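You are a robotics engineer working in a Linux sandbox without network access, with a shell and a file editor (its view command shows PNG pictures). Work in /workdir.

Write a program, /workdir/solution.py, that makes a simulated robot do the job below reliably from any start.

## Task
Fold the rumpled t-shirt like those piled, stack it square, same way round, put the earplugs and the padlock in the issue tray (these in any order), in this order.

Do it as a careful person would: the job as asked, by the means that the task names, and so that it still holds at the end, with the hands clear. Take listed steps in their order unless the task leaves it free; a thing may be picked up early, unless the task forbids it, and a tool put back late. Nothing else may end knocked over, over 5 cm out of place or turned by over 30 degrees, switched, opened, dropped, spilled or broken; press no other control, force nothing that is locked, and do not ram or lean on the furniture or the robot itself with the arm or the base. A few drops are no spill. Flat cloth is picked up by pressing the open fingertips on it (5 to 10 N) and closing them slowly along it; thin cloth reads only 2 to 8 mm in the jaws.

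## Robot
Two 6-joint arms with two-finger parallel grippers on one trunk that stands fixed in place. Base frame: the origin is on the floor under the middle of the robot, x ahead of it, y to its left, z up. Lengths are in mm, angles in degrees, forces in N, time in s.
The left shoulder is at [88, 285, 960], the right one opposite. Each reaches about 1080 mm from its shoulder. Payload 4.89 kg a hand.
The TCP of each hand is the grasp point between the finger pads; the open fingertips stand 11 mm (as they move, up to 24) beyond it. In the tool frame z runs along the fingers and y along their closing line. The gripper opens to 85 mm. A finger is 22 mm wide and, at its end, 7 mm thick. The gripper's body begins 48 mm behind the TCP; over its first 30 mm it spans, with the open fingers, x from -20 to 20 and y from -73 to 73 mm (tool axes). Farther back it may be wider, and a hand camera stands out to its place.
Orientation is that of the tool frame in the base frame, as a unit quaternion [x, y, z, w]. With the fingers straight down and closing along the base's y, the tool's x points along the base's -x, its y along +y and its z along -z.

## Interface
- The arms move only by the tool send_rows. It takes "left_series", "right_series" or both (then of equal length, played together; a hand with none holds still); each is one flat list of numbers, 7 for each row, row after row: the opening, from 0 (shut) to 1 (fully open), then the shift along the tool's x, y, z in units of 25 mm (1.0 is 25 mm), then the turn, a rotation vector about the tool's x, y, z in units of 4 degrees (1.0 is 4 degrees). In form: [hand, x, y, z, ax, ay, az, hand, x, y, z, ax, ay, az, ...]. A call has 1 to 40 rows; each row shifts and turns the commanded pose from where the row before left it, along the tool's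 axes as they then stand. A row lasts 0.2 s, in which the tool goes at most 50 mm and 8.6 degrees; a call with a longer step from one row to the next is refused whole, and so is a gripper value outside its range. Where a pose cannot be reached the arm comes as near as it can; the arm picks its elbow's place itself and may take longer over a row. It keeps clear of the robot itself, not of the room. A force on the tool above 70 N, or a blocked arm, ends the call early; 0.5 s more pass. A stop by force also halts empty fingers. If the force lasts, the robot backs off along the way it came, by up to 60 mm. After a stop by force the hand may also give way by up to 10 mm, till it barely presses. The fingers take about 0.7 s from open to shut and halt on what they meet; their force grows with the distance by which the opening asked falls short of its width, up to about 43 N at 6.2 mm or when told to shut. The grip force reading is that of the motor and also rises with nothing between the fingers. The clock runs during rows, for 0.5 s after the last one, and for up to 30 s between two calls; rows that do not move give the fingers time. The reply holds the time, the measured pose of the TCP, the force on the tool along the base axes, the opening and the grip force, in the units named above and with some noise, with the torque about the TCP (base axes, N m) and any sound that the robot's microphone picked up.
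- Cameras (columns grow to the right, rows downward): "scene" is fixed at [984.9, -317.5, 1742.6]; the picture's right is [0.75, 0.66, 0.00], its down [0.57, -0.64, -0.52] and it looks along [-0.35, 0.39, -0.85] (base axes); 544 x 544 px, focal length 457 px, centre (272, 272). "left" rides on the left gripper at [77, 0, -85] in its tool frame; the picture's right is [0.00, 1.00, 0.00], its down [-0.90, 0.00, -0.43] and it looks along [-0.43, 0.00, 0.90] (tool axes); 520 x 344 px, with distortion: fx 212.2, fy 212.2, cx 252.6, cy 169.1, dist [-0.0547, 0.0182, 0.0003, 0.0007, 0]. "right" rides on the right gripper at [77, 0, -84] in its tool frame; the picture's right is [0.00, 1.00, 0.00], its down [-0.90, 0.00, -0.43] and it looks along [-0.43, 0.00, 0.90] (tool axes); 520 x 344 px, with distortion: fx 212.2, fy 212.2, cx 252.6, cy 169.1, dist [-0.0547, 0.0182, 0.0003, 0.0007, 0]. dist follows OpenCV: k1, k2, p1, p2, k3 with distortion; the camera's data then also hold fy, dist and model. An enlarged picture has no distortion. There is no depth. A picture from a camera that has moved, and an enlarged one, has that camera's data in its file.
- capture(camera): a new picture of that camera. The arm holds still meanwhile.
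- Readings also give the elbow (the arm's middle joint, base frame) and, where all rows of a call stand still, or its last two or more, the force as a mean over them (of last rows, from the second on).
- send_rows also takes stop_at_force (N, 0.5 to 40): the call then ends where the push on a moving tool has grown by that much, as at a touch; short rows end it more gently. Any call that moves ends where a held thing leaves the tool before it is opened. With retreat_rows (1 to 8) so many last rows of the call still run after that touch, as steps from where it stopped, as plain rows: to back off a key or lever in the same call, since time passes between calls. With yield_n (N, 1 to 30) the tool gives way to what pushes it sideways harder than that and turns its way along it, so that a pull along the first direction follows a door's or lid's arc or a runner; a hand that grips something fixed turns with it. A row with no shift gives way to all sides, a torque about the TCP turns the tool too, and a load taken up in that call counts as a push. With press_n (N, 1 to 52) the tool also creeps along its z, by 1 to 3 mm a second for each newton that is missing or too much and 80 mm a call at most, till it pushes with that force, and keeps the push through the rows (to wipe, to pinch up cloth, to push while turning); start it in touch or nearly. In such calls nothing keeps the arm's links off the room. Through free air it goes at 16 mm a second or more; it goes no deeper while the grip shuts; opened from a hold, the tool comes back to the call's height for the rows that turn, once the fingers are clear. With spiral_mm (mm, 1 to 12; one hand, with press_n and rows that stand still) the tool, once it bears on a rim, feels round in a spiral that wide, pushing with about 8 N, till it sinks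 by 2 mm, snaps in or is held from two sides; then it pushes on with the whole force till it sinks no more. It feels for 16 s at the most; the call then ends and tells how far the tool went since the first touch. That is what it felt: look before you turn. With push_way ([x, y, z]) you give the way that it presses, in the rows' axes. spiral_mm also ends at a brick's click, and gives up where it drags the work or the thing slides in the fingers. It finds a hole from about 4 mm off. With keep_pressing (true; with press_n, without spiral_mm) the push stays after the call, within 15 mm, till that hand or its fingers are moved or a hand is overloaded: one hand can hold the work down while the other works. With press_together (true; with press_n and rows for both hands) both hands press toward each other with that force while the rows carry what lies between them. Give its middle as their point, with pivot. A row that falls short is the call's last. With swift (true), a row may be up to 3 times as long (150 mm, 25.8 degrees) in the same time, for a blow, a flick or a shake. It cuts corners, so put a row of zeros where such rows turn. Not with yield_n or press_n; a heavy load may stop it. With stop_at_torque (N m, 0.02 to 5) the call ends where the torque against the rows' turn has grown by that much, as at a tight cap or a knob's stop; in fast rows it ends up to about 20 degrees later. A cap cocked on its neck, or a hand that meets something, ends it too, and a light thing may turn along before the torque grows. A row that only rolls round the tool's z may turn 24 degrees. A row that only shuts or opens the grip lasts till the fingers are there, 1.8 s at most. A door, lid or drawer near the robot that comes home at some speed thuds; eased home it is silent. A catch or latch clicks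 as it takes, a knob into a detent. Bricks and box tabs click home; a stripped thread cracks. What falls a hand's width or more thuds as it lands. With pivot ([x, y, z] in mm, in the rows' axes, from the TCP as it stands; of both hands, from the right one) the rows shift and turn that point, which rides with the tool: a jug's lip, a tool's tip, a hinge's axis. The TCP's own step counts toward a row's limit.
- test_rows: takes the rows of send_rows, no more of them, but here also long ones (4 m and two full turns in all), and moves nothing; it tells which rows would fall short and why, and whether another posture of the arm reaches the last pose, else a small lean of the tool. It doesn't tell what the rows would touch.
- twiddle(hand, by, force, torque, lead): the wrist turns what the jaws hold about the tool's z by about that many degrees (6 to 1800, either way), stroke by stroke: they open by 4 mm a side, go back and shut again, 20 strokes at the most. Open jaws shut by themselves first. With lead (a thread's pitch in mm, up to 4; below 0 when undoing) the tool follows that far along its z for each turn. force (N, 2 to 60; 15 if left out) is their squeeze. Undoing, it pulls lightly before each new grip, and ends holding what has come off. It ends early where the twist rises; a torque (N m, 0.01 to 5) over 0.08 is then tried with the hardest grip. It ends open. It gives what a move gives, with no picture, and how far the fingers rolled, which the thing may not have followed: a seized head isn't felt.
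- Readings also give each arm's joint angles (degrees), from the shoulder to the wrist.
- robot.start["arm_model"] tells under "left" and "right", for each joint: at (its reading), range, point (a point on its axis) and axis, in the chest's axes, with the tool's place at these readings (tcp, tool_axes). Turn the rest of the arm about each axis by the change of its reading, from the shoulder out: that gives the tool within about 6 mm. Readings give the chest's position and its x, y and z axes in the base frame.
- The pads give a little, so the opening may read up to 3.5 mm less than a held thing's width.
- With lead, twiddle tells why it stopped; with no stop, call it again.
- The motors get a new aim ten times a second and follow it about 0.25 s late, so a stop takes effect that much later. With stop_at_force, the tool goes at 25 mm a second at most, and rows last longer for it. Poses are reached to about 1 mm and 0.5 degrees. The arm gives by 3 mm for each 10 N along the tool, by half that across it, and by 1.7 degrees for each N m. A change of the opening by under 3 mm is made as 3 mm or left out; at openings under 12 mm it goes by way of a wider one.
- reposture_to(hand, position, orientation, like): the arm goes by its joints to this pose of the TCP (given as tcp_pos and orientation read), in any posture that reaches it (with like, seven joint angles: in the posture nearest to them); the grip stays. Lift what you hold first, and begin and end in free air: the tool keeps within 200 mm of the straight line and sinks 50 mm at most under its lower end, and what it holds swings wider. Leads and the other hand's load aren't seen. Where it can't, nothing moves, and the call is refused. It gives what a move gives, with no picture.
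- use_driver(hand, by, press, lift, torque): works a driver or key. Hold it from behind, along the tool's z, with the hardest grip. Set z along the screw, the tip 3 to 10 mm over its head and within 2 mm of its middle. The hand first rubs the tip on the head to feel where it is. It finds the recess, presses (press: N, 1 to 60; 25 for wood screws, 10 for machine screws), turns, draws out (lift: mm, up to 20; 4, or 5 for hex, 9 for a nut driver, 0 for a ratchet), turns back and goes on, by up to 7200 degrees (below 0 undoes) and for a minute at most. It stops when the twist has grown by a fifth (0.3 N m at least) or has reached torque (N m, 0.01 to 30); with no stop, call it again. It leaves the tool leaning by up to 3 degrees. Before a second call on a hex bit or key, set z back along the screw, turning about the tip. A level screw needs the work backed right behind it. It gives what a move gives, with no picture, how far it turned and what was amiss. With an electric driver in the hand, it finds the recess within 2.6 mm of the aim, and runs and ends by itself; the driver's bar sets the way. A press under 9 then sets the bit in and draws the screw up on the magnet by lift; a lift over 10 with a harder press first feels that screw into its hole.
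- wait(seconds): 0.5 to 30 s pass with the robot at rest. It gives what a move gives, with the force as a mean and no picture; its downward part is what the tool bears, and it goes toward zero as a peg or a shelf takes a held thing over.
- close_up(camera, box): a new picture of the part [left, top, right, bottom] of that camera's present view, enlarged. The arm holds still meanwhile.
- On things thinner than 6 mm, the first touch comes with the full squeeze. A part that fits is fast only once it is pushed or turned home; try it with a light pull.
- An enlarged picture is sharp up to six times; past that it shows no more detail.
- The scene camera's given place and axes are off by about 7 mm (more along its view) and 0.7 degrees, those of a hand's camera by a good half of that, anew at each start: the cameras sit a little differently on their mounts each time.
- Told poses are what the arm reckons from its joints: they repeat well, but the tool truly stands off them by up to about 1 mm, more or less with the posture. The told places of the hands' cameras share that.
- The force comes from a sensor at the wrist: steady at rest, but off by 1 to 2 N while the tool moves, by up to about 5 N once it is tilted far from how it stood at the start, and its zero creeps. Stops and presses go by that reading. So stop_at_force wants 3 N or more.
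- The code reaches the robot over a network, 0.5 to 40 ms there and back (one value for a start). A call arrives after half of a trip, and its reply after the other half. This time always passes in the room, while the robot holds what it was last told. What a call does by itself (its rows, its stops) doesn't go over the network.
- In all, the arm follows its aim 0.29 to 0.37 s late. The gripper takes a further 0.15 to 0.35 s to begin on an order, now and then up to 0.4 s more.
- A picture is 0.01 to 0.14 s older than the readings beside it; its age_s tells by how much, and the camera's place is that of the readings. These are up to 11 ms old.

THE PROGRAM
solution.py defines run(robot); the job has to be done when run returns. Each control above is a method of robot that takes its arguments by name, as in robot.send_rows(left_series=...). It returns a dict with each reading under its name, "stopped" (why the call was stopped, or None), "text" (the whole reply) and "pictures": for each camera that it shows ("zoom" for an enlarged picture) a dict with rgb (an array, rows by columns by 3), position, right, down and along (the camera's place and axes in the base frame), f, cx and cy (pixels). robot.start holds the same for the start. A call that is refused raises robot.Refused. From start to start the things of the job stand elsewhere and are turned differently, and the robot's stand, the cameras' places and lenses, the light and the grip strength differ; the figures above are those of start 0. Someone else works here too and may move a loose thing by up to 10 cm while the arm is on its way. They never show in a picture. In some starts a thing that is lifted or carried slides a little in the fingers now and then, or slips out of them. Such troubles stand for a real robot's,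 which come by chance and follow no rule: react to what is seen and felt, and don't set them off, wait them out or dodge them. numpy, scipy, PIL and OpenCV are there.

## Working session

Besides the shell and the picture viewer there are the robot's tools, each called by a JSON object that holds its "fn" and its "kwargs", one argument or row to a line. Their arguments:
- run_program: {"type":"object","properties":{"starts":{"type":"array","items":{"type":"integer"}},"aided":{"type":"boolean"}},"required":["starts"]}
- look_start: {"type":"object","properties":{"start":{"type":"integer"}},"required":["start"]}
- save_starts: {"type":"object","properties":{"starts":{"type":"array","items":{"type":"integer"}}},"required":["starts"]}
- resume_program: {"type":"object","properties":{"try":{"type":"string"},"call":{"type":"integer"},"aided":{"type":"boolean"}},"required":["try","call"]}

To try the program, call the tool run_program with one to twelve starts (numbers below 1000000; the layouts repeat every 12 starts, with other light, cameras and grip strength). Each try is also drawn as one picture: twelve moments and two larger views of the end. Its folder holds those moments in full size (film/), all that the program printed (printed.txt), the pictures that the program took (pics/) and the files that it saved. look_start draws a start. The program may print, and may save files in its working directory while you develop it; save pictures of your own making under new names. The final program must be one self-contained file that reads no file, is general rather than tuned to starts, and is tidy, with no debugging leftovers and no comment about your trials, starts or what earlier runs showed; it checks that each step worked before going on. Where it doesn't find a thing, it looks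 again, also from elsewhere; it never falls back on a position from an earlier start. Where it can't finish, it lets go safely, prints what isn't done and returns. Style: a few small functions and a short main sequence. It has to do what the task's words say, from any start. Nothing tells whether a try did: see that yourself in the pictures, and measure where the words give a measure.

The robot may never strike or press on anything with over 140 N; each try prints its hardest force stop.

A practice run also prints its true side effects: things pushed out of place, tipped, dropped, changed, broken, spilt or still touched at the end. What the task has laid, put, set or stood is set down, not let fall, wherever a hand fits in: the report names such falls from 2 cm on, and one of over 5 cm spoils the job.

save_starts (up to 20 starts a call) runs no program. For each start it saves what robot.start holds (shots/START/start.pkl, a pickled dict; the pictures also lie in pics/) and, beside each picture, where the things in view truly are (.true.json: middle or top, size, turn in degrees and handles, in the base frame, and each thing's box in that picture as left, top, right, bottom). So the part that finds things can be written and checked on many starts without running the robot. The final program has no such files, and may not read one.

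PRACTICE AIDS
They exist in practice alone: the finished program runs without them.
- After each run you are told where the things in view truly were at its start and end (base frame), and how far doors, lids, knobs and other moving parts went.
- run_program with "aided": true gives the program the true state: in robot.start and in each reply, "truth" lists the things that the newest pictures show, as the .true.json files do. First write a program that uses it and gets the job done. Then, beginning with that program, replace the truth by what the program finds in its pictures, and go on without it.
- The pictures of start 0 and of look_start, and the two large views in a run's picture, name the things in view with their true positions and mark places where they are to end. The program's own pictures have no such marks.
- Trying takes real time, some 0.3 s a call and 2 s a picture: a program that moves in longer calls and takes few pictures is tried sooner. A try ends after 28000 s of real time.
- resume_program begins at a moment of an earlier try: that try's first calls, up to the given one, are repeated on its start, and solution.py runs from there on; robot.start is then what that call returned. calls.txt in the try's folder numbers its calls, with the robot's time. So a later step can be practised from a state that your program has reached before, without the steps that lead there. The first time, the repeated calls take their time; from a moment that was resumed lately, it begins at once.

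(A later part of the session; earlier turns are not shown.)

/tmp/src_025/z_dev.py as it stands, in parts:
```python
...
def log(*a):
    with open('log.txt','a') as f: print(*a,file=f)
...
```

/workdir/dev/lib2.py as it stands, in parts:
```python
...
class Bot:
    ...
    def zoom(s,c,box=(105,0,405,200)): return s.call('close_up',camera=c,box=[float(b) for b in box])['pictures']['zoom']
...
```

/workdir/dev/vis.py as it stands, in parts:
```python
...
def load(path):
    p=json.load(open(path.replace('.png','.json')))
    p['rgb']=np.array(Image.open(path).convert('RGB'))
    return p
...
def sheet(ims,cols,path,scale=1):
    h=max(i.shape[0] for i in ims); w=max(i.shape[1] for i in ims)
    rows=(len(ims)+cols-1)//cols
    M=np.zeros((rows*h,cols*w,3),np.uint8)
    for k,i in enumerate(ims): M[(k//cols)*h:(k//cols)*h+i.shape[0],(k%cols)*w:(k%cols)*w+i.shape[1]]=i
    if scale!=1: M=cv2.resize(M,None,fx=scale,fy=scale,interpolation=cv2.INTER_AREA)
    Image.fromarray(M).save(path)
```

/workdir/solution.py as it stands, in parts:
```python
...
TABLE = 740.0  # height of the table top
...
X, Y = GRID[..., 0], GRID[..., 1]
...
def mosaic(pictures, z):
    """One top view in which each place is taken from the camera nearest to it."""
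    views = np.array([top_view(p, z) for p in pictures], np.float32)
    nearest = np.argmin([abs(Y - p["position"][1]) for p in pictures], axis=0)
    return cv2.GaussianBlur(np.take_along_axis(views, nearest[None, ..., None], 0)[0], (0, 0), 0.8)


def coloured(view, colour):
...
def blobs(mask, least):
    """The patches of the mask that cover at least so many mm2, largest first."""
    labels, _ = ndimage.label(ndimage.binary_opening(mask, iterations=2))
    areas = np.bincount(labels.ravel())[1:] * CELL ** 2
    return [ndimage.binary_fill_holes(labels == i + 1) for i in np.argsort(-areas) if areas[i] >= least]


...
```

View /workdir/pics/t.png

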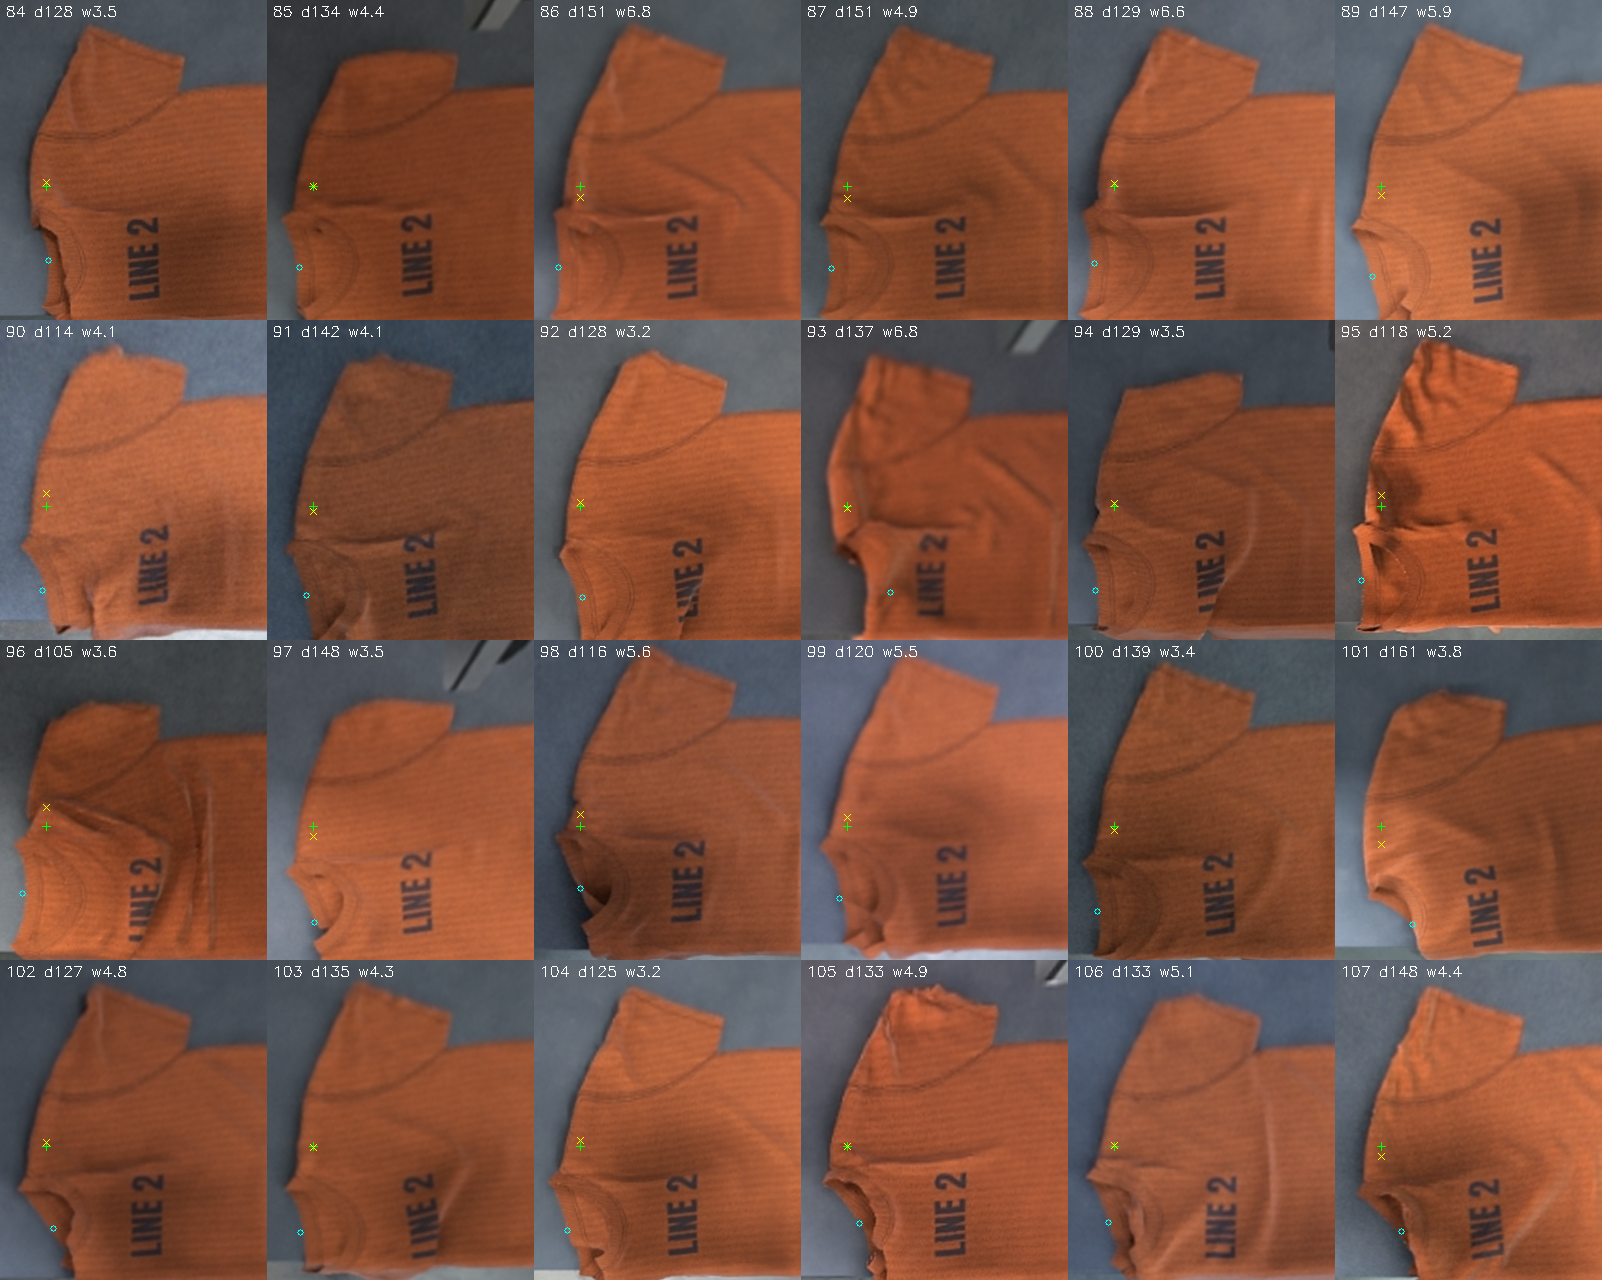

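```bash
cd /workdir; cat dev/vis.py | head -40; cat > /tmp/horn.py <<'E'
import sys,pickle; sys.path.insert(0,'/workdir/dev'); sys.path.insert(0,'/workdir')
from vis import *
import solution as S
from solution import X,Y,TABLE
rows=pickle.load(open('/tmp/shoulder.pkl','rb')); out=[]
for name,f,g,p,dist,feat,T in rows:
    mask=S.blobs(S.coloured(S.mosaic([load(f),load(g)],TABLE+4),'orange')&(Y>p[1]-680),30000)[0]
    top=Y[mask].max(); arm,cor=feat[1],feat[2]
    band=mask&(abs(X-(arm-205))<45); horn=X[band&(Y>=Y[band].max()-3)].mean()
    ideal=p[0]+134-dist
    out.append((ideal,arm,cor,horn,feat[0])); print(name,round(ideal-arm),round(cor-arm),round(horn-arm),round(ideal-horn))
np.save('/tmp/horn.npy',out)
o=np.array(out); y=o[:,0]-o[:,1]
for cols in ([],[2],[3],[4],[2,3],[2,3,4]):
    A=np.column_stack([np.ones(len(o))]+[o[:,c]-o[:,1] for c in cols]); k=np.linalg.lstsq(A,y,rcond=None)[0]; r=y-A@k
    print(cols,np.round(k,2).tolist(),'sd',round(r.std(),1),'max',round(abs(r).max()))
E
python3 /tmp/horn.py
```

```text
import numpy as np, cv2, json, pickle
from PIL import Image
def load(path):
    p=json.load(open(path.replace('.png','.json')))
    p['rgb']=np.array(Image.open(path).convert('RGB'))
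    return p
def project(p,P):
    P=np.asarray(P,float)-np.asarray(p['position'])
    z=P@np.asarray(p['along']); z=np.where(z>1,z,np.nan)
    x=P@np.asarray(p['right'])/z; y=P@np.asarray(p['down'])/z
    if p.get('dist') is not None:
        k1,k2,p1,p2,k3=p['dist']; r2=x*x+y*y
        r2=np.where(r2<3.5,r2,np.nan)
        k=1+k1*r2+k2*r2*r2+k3*r2**3
        x,y=x*k+2*p1*x*y+p2*(r2+2*x*x), y*k+p1*(r2+2*y*y)+2*p2*x*y
    return np.stack([p['cx']+p['f']*x,p['cy']+p.get('fy',p['f'])*y],-1)
def ortho(p,z=740,x0=300,x1=1600,y0=-1000,y1=1000,s=2.0):
    # picture: up = +x, left = +y
    xs=np.arange(x1,x0,-s); ys=np.arange(y1,y0,-s)
    X,Y=np.meshgrid(xs,ys,indexing='ij')
    uv=np.nan_to_num(project(p,np.stack([X,Y,np.full_like(X,z)],-1)),nan=-9).astype(np.float32)
    return cv2.remap(p['rgb'],uv[...,0]-.5,uv[...,1]-.5,cv2.INTER_CUBIC)
def grid(im,x0=300,x1=1600,y0=-1000,y1=1000,s=2.0,step=100):
    im=np.ascontiguousarray(im)
    for x in range(int(np.ceil(x0/step))*step,int(x1),step):
        r=int((x1-x)/s); 
        cv2.putText(im,str(x),(0,r+4),0,.35,(255,255,0),1)
        for y in range(int(np.ceil(y0/step))*step,int(y1),step):
            cv2.drawMarker(im,(int((y1-y)/s),r),(255,255,255),cv2.MARKER_CROSS,5,1)
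    for y in range(int(np.ceil(y0/step))*step,int(y1),step):
        cv2.putText(im,str(y),(int((y1-y)/s)-12,10),0,.35,(255,255,0),1)
    return im
def sheet(ims,cols,path,scale=1):
    h=max(i.shape[0] for i in ims); w=max(i.shape[1] for i in ims)
    rows=(len(ims)+cols-1)//cols
    M=np.zeros((rows*h,cols*w,3),np.uint8)
    for k,i in enumerate(ims): M[(k//cols)*h:(k//cols)*h+i.shape[0],(k%cols)*w:(k%cols)*w+i.shape[1]]=i
    if scale!=1: M=cv2.resize(M,None,fx=scale,fy=scale,interpolation=cv2.INTER_AREA)
    Image.fromarray(M).save(path)
024_start84 -149 10 -180 31
024_start85 -152 14 -202 50
024_start86 -155 10 -188 34
024_start87 -159 4 -193 34
024_start88 -139 0 -187 48
024_start89 -165 16 -214 49
024_start90 -144 30 -222 78
024_start91 -170 26 -225 55
024_start92 -146 8 -223 77
024_start93 -153 4 -174 21
024_start94 -146 8 -206 60
024_start95 -143 28 -196 53
025_start96 -123 6 -180 57
025_start97 -166 26 -219 53
025_start98 -134 -4 -169 34
025_start99 -138 8 -181 43
025_start100 -156 14 -205 49
025_start101 -181 40 -188 6
025_start102 -147 6 -214 67
025_start103 -155 14 -215 60
025_start104 -141 14 -202 61
025_start105 -150 4 -201 51
025_start106 -149 16 -193 44
025_start107 -165 16 -218 53
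[] [-151.12] sd 12.4 max 30
[2] [-141.75, -0.71] sd 10.1 max 23
[3] [-90.13, 0.31] sd 11.4 max 34
[4] [-158.91, 0.1] sd 12.2 max 33
[2, 3] [-115.29, -0.61, 0.14] sd 9.9 max 21
[2, 3, 4] [-109.01, -0.67, 0.14, -0.06] sd 9.8 max 21
```

```bash
cd /workdir; python3 dev/nums.py 024 | cut -c1-170; python3 - <<'E'
import sys,glob,os; sys.path.insert(0,'dev')
from vis import *
ims=[]
for s in (105,107,97,103):
    zs=sorted(glob.glob(f'runs/025_start{s}/pics/*zoom.png'),key=lambda f:int(os.path.basename(f).split('_')[0]))
    for z in zs[:2]:
        im=load(z)['rgb']; im=cv2.resize(im,(int(im.shape[1]*480/im.shape[0]),480)); cv2.putText(im,str(s),(10,25),0,.8,(255,255,255),2); ims.append(im)
sheet(ims,4,'pics/t.png')
E
```

```text
84 len 547 | seam yaw 90.8 neck -261 H2 -3 line 644 | fold1 yaw 91.6 neck -128 H2 -101 | strip 675x292 top y 450 neck 7 z 763 | packet 367x292 neck 0 z 792 hem y 51,32
85 len 576 | seam yaw 92.4 neck -262 H2 -4 line 652 | fold1 yaw 90.9 neck -134 H2 -112 | strip 668x282 top y 438 neck 0 z 763 | packet 366x282 neck 7 z 786 hem y 61,49
86 len 559 | seam yaw 91.7 neck -251 H2 7 line 645 | fold1 yaw 89.7 neck -151 H2 -110 | strip 686x282 top y 449 neck -21 z 764 | packet 366x282 neck -24 z 789 hem y 24,35
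87 len 575 | seam yaw 91.3 neck -257 H2 -2 line 650 | fold1 yaw 89.6 neck -151 H2 -109 | strip 682x286 top y 443 neck -19 z 767 | packet 370x286 neck -23 z 788 hem y 38,6
88 len 555 | seam yaw 90.0 neck -260 H2 4 line 638 | fold1 yaw 89.3 neck -129 H2 -111 | strip 670x286 top y 450 neck 6 z 762 | packet 358x286 neck 3 z 784 hem y 44,28
89 len 581 | seam yaw 92.5 neck -274 H2 -2 line 646 | fold1 yaw 88.8 neck -147 H2 -81 | strip 673x282 top y 442 neck -12 z 764 | packet 363x282 neck -19 z 784 hem y 33,24
90 len 612 | seam yaw 95.7 neck -262 H2 -4 line 645 | fold1 yaw 91.8 neck -114 H2 -102 | strip 671x292 top y 429 neck 20 z 763 | packet 374x292 neck 25 z 789 hem y 72,64
91 len 549 | seam yaw 93.7 neck -279 H2 -9 line 652 | fold1 yaw 90.9 neck -142 H2 -107 | strip 663x280 top y 439 neck -7 z 775 | packet 358x280 neck -21 z 793 hem y 45,42
92 len 587 | seam yaw 91.8 neck -280 H2 -1 line 659 | fold1 yaw 91.3 neck -128 H2 -105 | strip 681x286 top y 417 neck 10 z 764 | packet 365x286 neck 6 z 789 hem y 33,33
93 len 545 | seam yaw 90.9 neck -276 H2 -2 line 629 | fold1 yaw 90.5 neck -137 H2 -106 | strip 670x282 top y 445 neck -4 z 774 | packet 377x282 neck 1 z 779 hem y 54,62
94 len 575 | seam yaw 91.1 neck -274 H2 3 line 625 | fold1 yaw 89.9 neck -129 H2 -113 | strip 668x288 top y 436 neck 5 z 764 | packet 368x288 neck 7 z 787 hem y 68,65
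95 len 560 | seam yaw 95.3 neck -240 H2 -5 line 648 | fold1 yaw 89.6 neck -118 H2 -99 | strip 677x286 top y 441 neck 20 z 762 | packet 374x286 neck 25 z 783 hem y 55,49
```

View /workdir/pics/t.png

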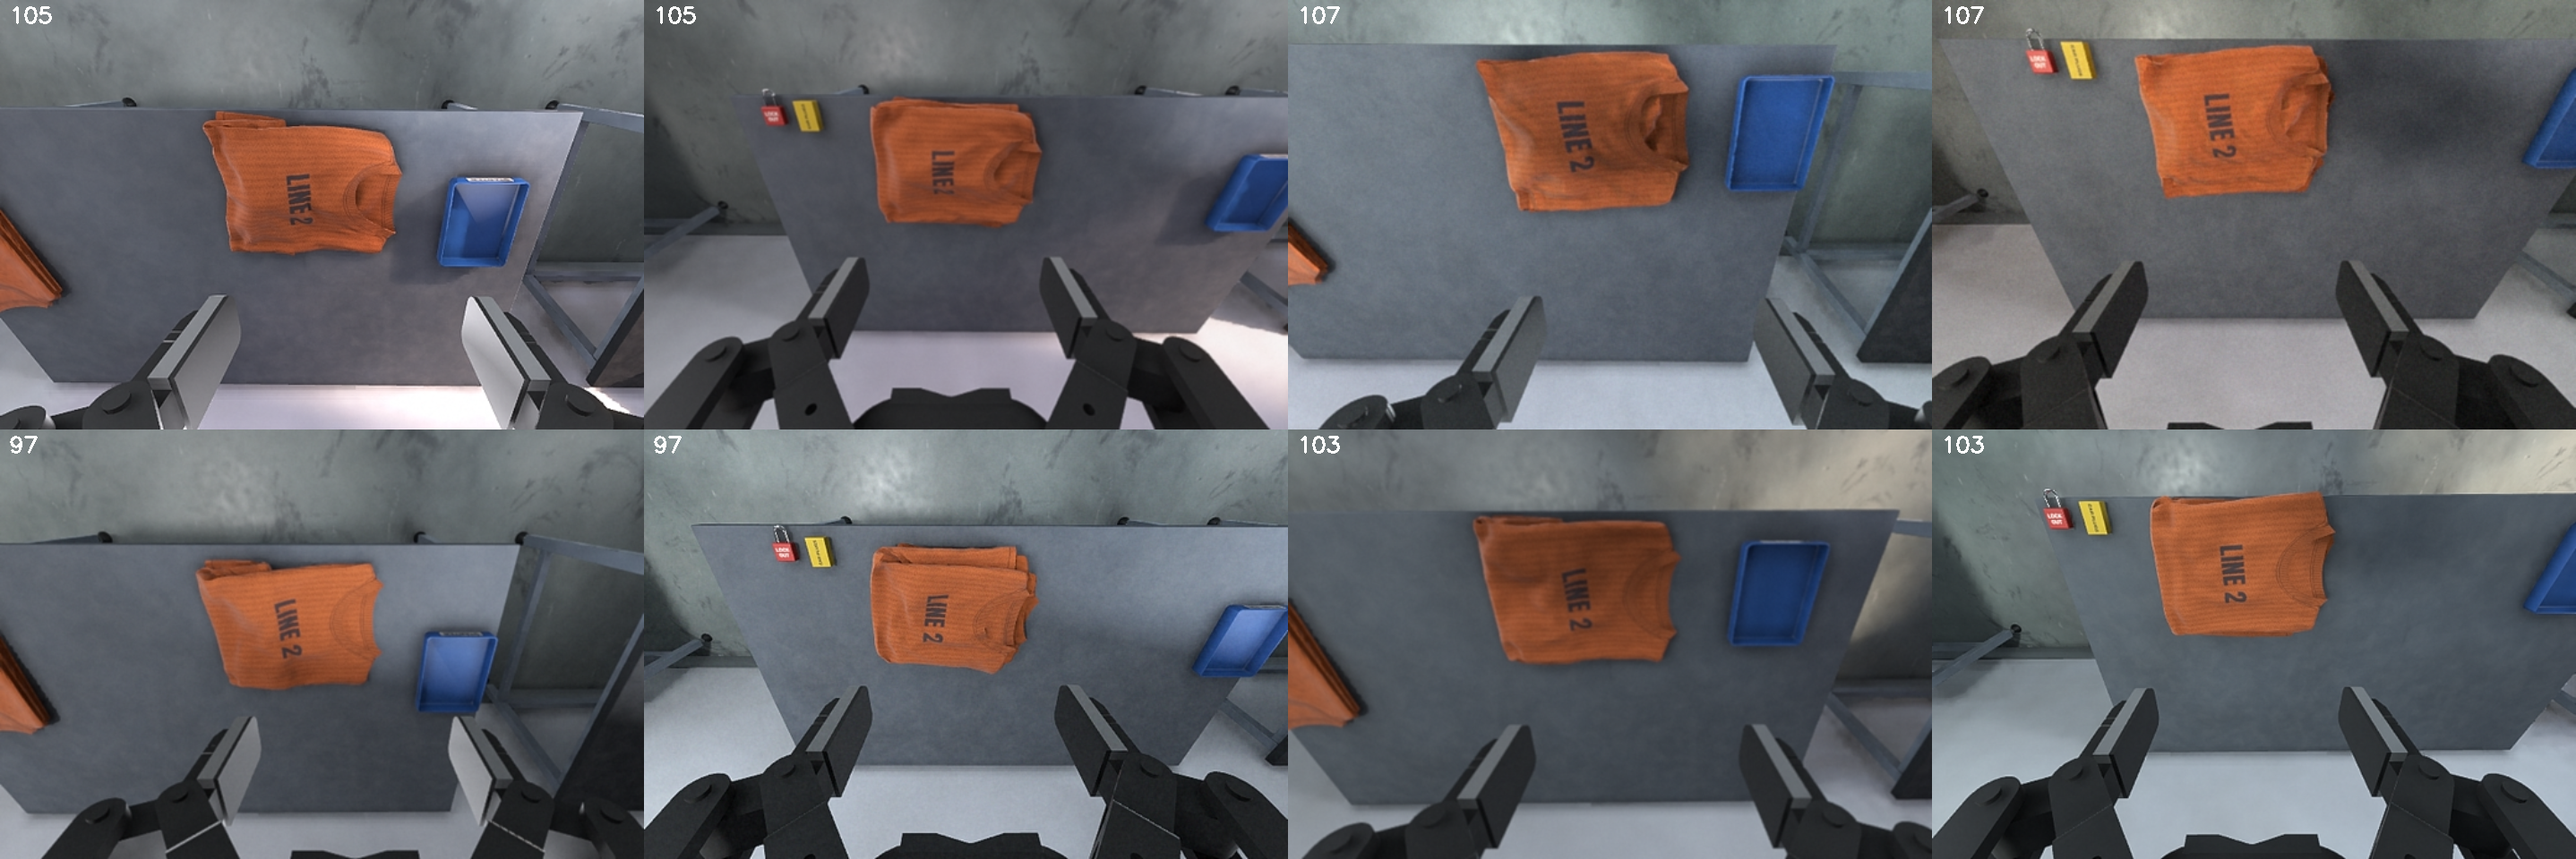

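```bash
cd /workdir; python3 - <<'E'
import glob,re,numpy as np
F=[622,670,620,576,570,572,618,618,572,676,672,570]
nums=lambda t:[float(v) for v in re.findall(r'-?\d+\.?\d*',t)]
for s in range(84,108):
    L=open(glob.glob(f'runs/02[45]_start{s}/log.txt')[0]).read().split('\n')
    g=lambda k:next((nums(l.split(k,1)[1]) for l in L if k in l),None)
    i=[k for k,l in enumerate(L) if 'far fold' in l][0]
    ln=nums(L[i+1].split('line')[1]); f=F[s%12]
    sh=next(l for l in L[i:] if ' shut ' in l); n=nums(sh.split('|',1)[1])
    print(s,'front err',g('bench (')[0]-f,'lay',g('laid2')[0]-f,'fold',g('far fold')[0]-f,g('far fold')[2],'line ends',ln[0]-f,ln[2]-f,'w',n[6],n[14],'packet',g(' packet (')[0]-f)
E
```

```text
84 front err -2.0 lay 300.0 fold 326.0 91.6 line ends 33.0 52.0 w 3.9 3.9 packet 167.0
85 front err 4.0 lay 305.0 fold 334.0 90.9 line ends 46.0 56.0 w 4.4 3.2 packet 180.0
86 front err 0.0 lay 302.0 fold 324.0 89.7 line ends 43.0 39.0 w 4.8 3.2 packet 169.0
87 front err -6.0 lay 296.0 fold 323.0 89.6 line ends 42.0 37.0 w 5.6 3.5 packet 167.0
88 front err 4.0 lay 307.0 fold 321.0 89.3 line ends 43.0 35.0 w 3.5 2.7 packet 170.0
89 front err 0.0 lay 300.0 fold 322.0 88.8 line ends 46.0 32.0 w 4.5 3.5 packet 170.0
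90 front err -2.0 lay 299.0 fold 315.0 91.8 line ends 22.0 42.0 w 5.2 2.8 packet 153.0
91 front err 6.0 lay 306.0 fold 330.0 90.9 line ends 42.0 52.0 w 4.1 5.1 packet 174.0
92 front err 0.0 lay 300.0 fold 319.0 91.3 line ends 28.0 44.0 w 4.4 4.8 packet 157.0
93 front err 2.0 lay 303.0 fold 328.0 90.5 line ends 43.0 49.0 w 4.1 4.8 packet 170.0
94 front err -2.0 lay 301.0 fold 323.0 89.9 line ends 41.0 39.0 w 5.1 4.5 packet 167.0
95 front err 0.0 lay 302.0 fold 325.0 89.6 line ends 44.0 39.0 w 4.3 4.9 packet 170.0
96 front err -2.0 lay 288.0 fold 303.0 91.5 line ends 23.0 39.0 w 5.9 3.6 packet 148.0
97 front err 10.0 lay 301.0 fold 331.0 90.5 line ends 57.0 62.0 w 3.9 4.7 packet 182.0
98 front err 2.0 lay 291.0 fold 316.0 88.5 line ends 53.0 36.0 w 5.6 5.9 packet 169.0
99 front err -4.0 lay 284.0 fold 309.0 89.0 line ends 44.0 32.0 w 4.0 4.4 packet 166.0
100 front err 4.0 lay 295.0 fold 321.0 89.3 line ends 54.0 46.0 w 4.6 4.2 packet 172.0
101 front err -2.0 lay 288.0 fold 309.0 91.0 line ends 33.0 45.0 w 3.5 3.8 packet 155.0
102 front err 2.0 lay 291.0 fold 311.0 89.5 line ends 43.0 37.0 w 5.6 6.4 packet 162.0
103 front err -2.0 lay 287.0 fold 306.0 89.7 line ends 36.0 33.0 w 5.2 4.9 packet 157.0
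104 front err 0.0 lay 290.0 fold 307.0 89.5 line ends 39.0 33.0 w 3.8 6.4 packet 158.0
105 front err -6.0 lay 283.0 fold 311.0 89.3 line ends 43.0 35.0 w 4.3 2.3 packet 160.0
106 front err 6.0 lay 298.0 fold 330.0 91.8 line ends 51.0 71.0 w 3.7 5.4 packet 181.0
107 front err -2.0 lay 286.0 fold 312.0 90.9 line ends 36.0 46.0 w 5.6 2.3 packet 159.0
```

```bash
cd /workdir; for s in 96 97 98 99 100 101 102 103 104 105 106 107; do echo -n "$s "; sed -n '/== (tuck_far_side)/,/== (tuck_lower_half)/p' runs/025_start$s/log.txt | grep -E "shut|again|taut|laid2|carried" | sed -E 's/^#[0-9]+ t=[0-9.]+ w=[0-9]+ (\w+) .*w([0-9.]+) g.*w([0-9.]+) g.*/\1 \2 \3 |/' | tr '\n' ' '; echo; done; python3 dev/st.py 025 fold1,fold2 4 1.3 105,107,104,106 540,1060,-300,500
```

```text
96 shut 3.6 6.9 | again 3.6 4.3 | taut 3.6 4.3 | laid2 3.6 4.3 | shut 5.9 3.6 | again 3.6 3.6 | carried 3.6 3.6 | taut 3.6 3.6 | carried 3.6 3.6 | 
97 shut 3.5 3.9 | taut 3.5 3.9 | laid2 3.5 3.9 | shut 3.9 4.7 | again 3.9 3.1 | carried 3.9 3.1 | taut 3.9 3.1 | carried 3.9 3.1 | 
98 shut 5.6 5.6 | again 3.6 3.6 | taut 3.6 3.6 | laid2 3.6 4.0 | shut 5.6 5.9 | again 4.0 3.6 | again 3.6 3.6 | carried 3.6 3.6 | taut 3.6 3.6 | carried 3.6 3.6 | 
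99 shut 5.5 3.3 | again 4.0 3.3 | taut 4.0 3.3 | laid2 4.0 3.3 | shut 4.0 4.4 | again 3.5 4.0 | again 3.5 3.5 | carried 3.5 3.5 | taut 3.5 3.5 | carried 3.5 3.5 | 
100 shut 3.4 4.6 | again 3.4 4.2 | again 3.4 3.0 | taut 3.4 3.0 | laid2 3.4 3.0 | shut 4.6 4.2 | again 3.4 3.4 | carried 3.4 3.4 | taut 3.4 3.4 | carried 3.4 3.4 | 
101 shut 3.8 3.1 | taut 3.5 3.1 | laid2 3.5 3.1 | shut 3.5 3.8 | again 3.5 3.5 | carried 3.5 3.5 | taut 3.5 3.5 | carried 3.5 3.5 | 
102 shut 4.8 4.8 | again 3.6 3.6 | again 3.6 3.6 | again 3.6 3.6 | taut 3.6 3.6 | laid2 3.6 3.6 | shut 5.6 6.4 | again 3.6 3.6 | carried 3.6 3.6 | taut 3.6 3.6 | carried 3.6 3.6 | 
103 shut 4.3 4.9 | again 4.1 4.1 | again 4.1 4.1 | again 3.5 4.1 | taut 3.5 4.1 | laid2 3.5 4.1 | shut 5.2 4.9 | again 3.5 4.1 | again 3.5 4.1 | again 3.5 4.1 | carried 3.5 4.1 | taut 3.5 4.1 | carried 3.5 4.1 | 
104 shut 3.2 5.1 | again 3.2 3.5 | again 3.2 3.5 | again 3.2 2.9 | taut 3.2 2.9 | laid2 3.2 2.9 | shut 3.8 6.4 | again 3.5 4.5 | carried 3.5 3.8 | taut 3.5 3.8 | carried 3.5 3.8 | 
105 shut 4.9 2.3 | again 4.0 2.3 | again 4.0 2.3 | taut 4.0 2.3 | laid2 3.6 2.3 | shut 4.3 2.3 | again 4.0 2.3 | again 4.0 2.9 | again 4.0 2.9 | carried 4.0 2.9 | taut 4.0 2.9 | carried 4.0 2.9 | 
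106 shut 5.1 4.8 | again 3.1 3.7 | taut 3.1 3.7 | laid2 3.1 3.7 | shut 3.7 5.4 | again 3.7 3.7 | carried 3.7 3.7 | taut 3.7 3.7 | carried 3.7 3.7 | 
107 shut 4.4 6.8 | again 4.0 2.9 | again 3.6 2.3 | again 3.2 2.9 | taut 3.2 2.9 | laid2 3.2 2.9 | shut 5.6 2.3 | again 3.6 2.3 | carried 3.6 2.3 | taut 3.6 2.3 | carried 3.6 2.3 | 
```

View /workdir/pics/t.png

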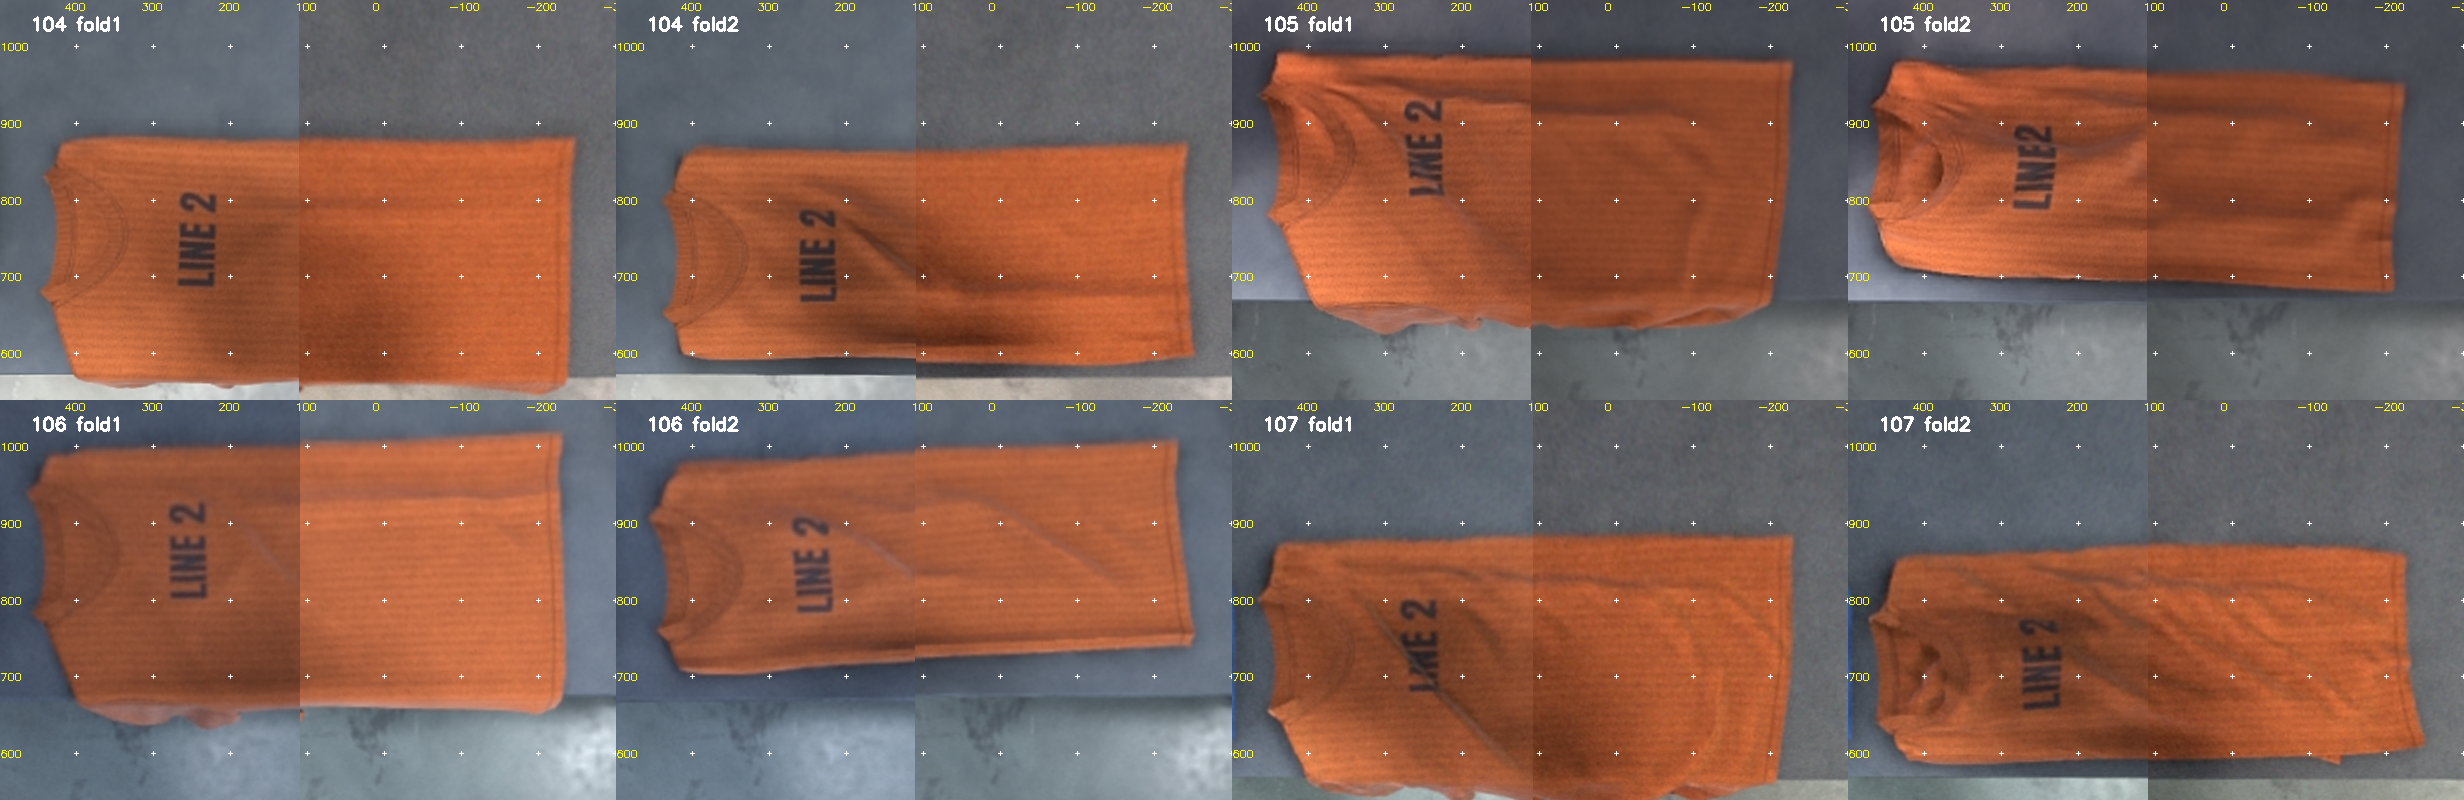

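```bash
cd /workdir; python3 - <<'E'
import glob,re,numpy as np
nums=lambda t:[float(v) for v in re.findall(r'-?\d+\.?\d*',t)]
for s in range(84,108):
    L=open(glob.glob(f'runs/02[45]_start{s}/log.txt')[0]).read().split('\n')
    out=[]
    for key in ('== (tuck_far_side','== (tuck_near_side'):
        i=[k for k,l in enumerate(L) if key in l][0]
        ln=nums(next(l for l in L[i:] if ' line (' in l).split('line')[1])[4]-48
        n=nums(next(l for l in L[i:] if ' taut ' in l).split('|',1)[1]); d=np.linalg.norm(np.array(n[0:3])-n[8:11])
        out.append(f'span {ln:.0f} taut {d:.0f} gain {d-ln:3.0f} F {n[4]:.0f},{n[12]:.0f} w {n[6]},{n[14]}')
    g=lambda k:next((nums(l.split(k,1)[1]) for l in L if k in l),None)
    print(s,s%12,' | '.join(out),'strip',g(' strip (')[3:5],'z',g('fold2 own')[16])
E
```

```text
84 0 span 596 taut 642 gain  46 F -3,3 w 3.5,3.5 | span 601 taut 639 gain  38 F -2,3 w 3.9,3.9 strip [675.0, 292.0] z 763.0
85 1 span 604 taut 644 gain  40 F -4,4 w 3.6,3.2 | span 599 taut 638 gain  39 F -4,4 w 4.1,3.2 strip [668.0, 282.0] z 763.0
86 2 span 597 taut 640 gain  43 F -3,3 w 3.2,3.2 | span 605 taut 643 gain  38 F -3,2 w 3.6,2.9 strip [685.7, 282.0] z 764.0
87 3 span 602 taut 648 gain  46 F -3,4 w 3.1,3.5 | span 603 taut 641 gain  38 F -3,3 w 3.1,3.5 strip [681.9, 286.0] z 767.0
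88 4 span 590 taut 629 gain  39 F -2,3 w 3.5,3.9 | span 599 taut 632 gain  33 F -3,4 w 3.5,2.7 strip [669.5, 286.0] z 762.0
89 5 span 598 taut 638 gain  40 F -3,3 w 3.1,3.1 | span 611 taut 640 gain  29 F -3,2 w 3.5,3.1 strip [673.3, 282.0] z 764.0
90 6 span 597 taut 648 gain  51 F -4,4 w 3.6,3.6 | span 598 taut 637 gain  39 F -3,4 w 3.6,2.8 strip [670.8, 292.0] z 763.0
91 7 span 604 taut 644 gain  40 F -3,4 w 3.5,3.5 | span 607 taut 639 gain  32 F -3,3 w 4.1,3.5 strip [662.7, 280.0] z 775.0
92 8 span 611 taut 657 gain  46 F -4,3 w 3.2,3.6 | span 611 taut 648 gain  37 F -4,3 w 4.0,4.0 strip [681.1, 286.0] z 764.0
93 9 span 581 taut 620 gain  39 F -4,4 w 4.4,3.2 | span 613 taut 649 gain  36 F -3,3 w 3.2,3.6 strip [670.5, 282.0] z 774.0
94 10 span 577 taut 636 gain  59 F -4,3 w 3.5,3.2 | span 591 taut 627 gain  36 F -3,3 w 3.5,3.2 strip [667.5, 288.0] z 764.0
95 11 span 600 taut 638 gain  38 F -4,4 w 3.2,3.6 | span 601 taut 634 gain  33 F -3,3 w 4.0,4.0 strip [677.3, 286.0] z 762.0
96 0 span 559 taut 626 gain  67 F -2,2 w 3.6,4.3 | span 596 taut 632 gain  36 F -3,3 w 3.6,3.6 strip [677.3, 274.0] z 763.0
97 1 span 603 taut 638 gain  35 F -2,2 w 3.5,3.9 | span 609 taut 645 gain  36 F -2,3 w 3.9,3.1 strip [668.9, 268.0] z 765.0
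98 2 span 615 taut 671 gain  56 F -3,3 w 3.6,3.6 | span 600 taut 641 gain  41 F -3,4 w 3.6,3.6 strip [680.5, 274.0] z 762.0
99 3 span 611 taut 652 gain  41 F -2,3 w 4.0,3.3 | span 597 taut 636 gain  39 F -4,4 w 3.5,3.5 strip [672.5, 272.0] z 767.0
100 4 span 592 taut 635 gain  43 F -3,4 w 3.4,3.0 | span 603 taut 640 gain  37 F -4,3 w 3.4,3.4 strip [666.5, 270.0] z 765.0
101 5 span 585 taut 626 gain  41 F -3,4 w 3.5,3.1 | span 602 taut 649 gain  47 F -3,4 w 3.5,3.5 strip [666.9, 278.0] z 766.0
102 6 span 611 taut 653 gain  42 F -2,3 w 3.6,3.6 | span 615 taut 650 gain  35 F -3,2 w 3.6,3.6 strip [681.2, 272.0] z 763.0
103 7 span 592 taut 636 gain  44 F -3,2 w 3.5,4.1 | span 603 taut 647 gain  44 F -4,2 w 3.5,4.1 strip [672.0, 274.0] z 764.0
104 8 span 602 taut 644 gain  42 F -3,4 w 3.2,2.9 | span 607 taut 643 gain  36 F -3,4 w 3.5,3.8 strip [668.5, 274.0] z 769.0
105 9 span 603 taut 655 gain  52 F -3,3 w 4.0,2.3 | span 575 taut 657 gain  82 F -4,3 w 4.0,2.9 strip [677.2, 274.0] z 776.0
106 10 span 606 taut 657 gain  51 F -2,3 w 3.1,3.7 | span 610 taut 656 gain  46 F -3,3 w 3.7,3.7 strip [679.4, 270.0] z 764.0
107 11 span 610 taut 669 gain  59 F -4,3 w 3.2,2.9 | span 585 taut 670 gain  85 F -4,4 w 3.6,2.3 strip [695.8, 274.0] z 782.0
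```

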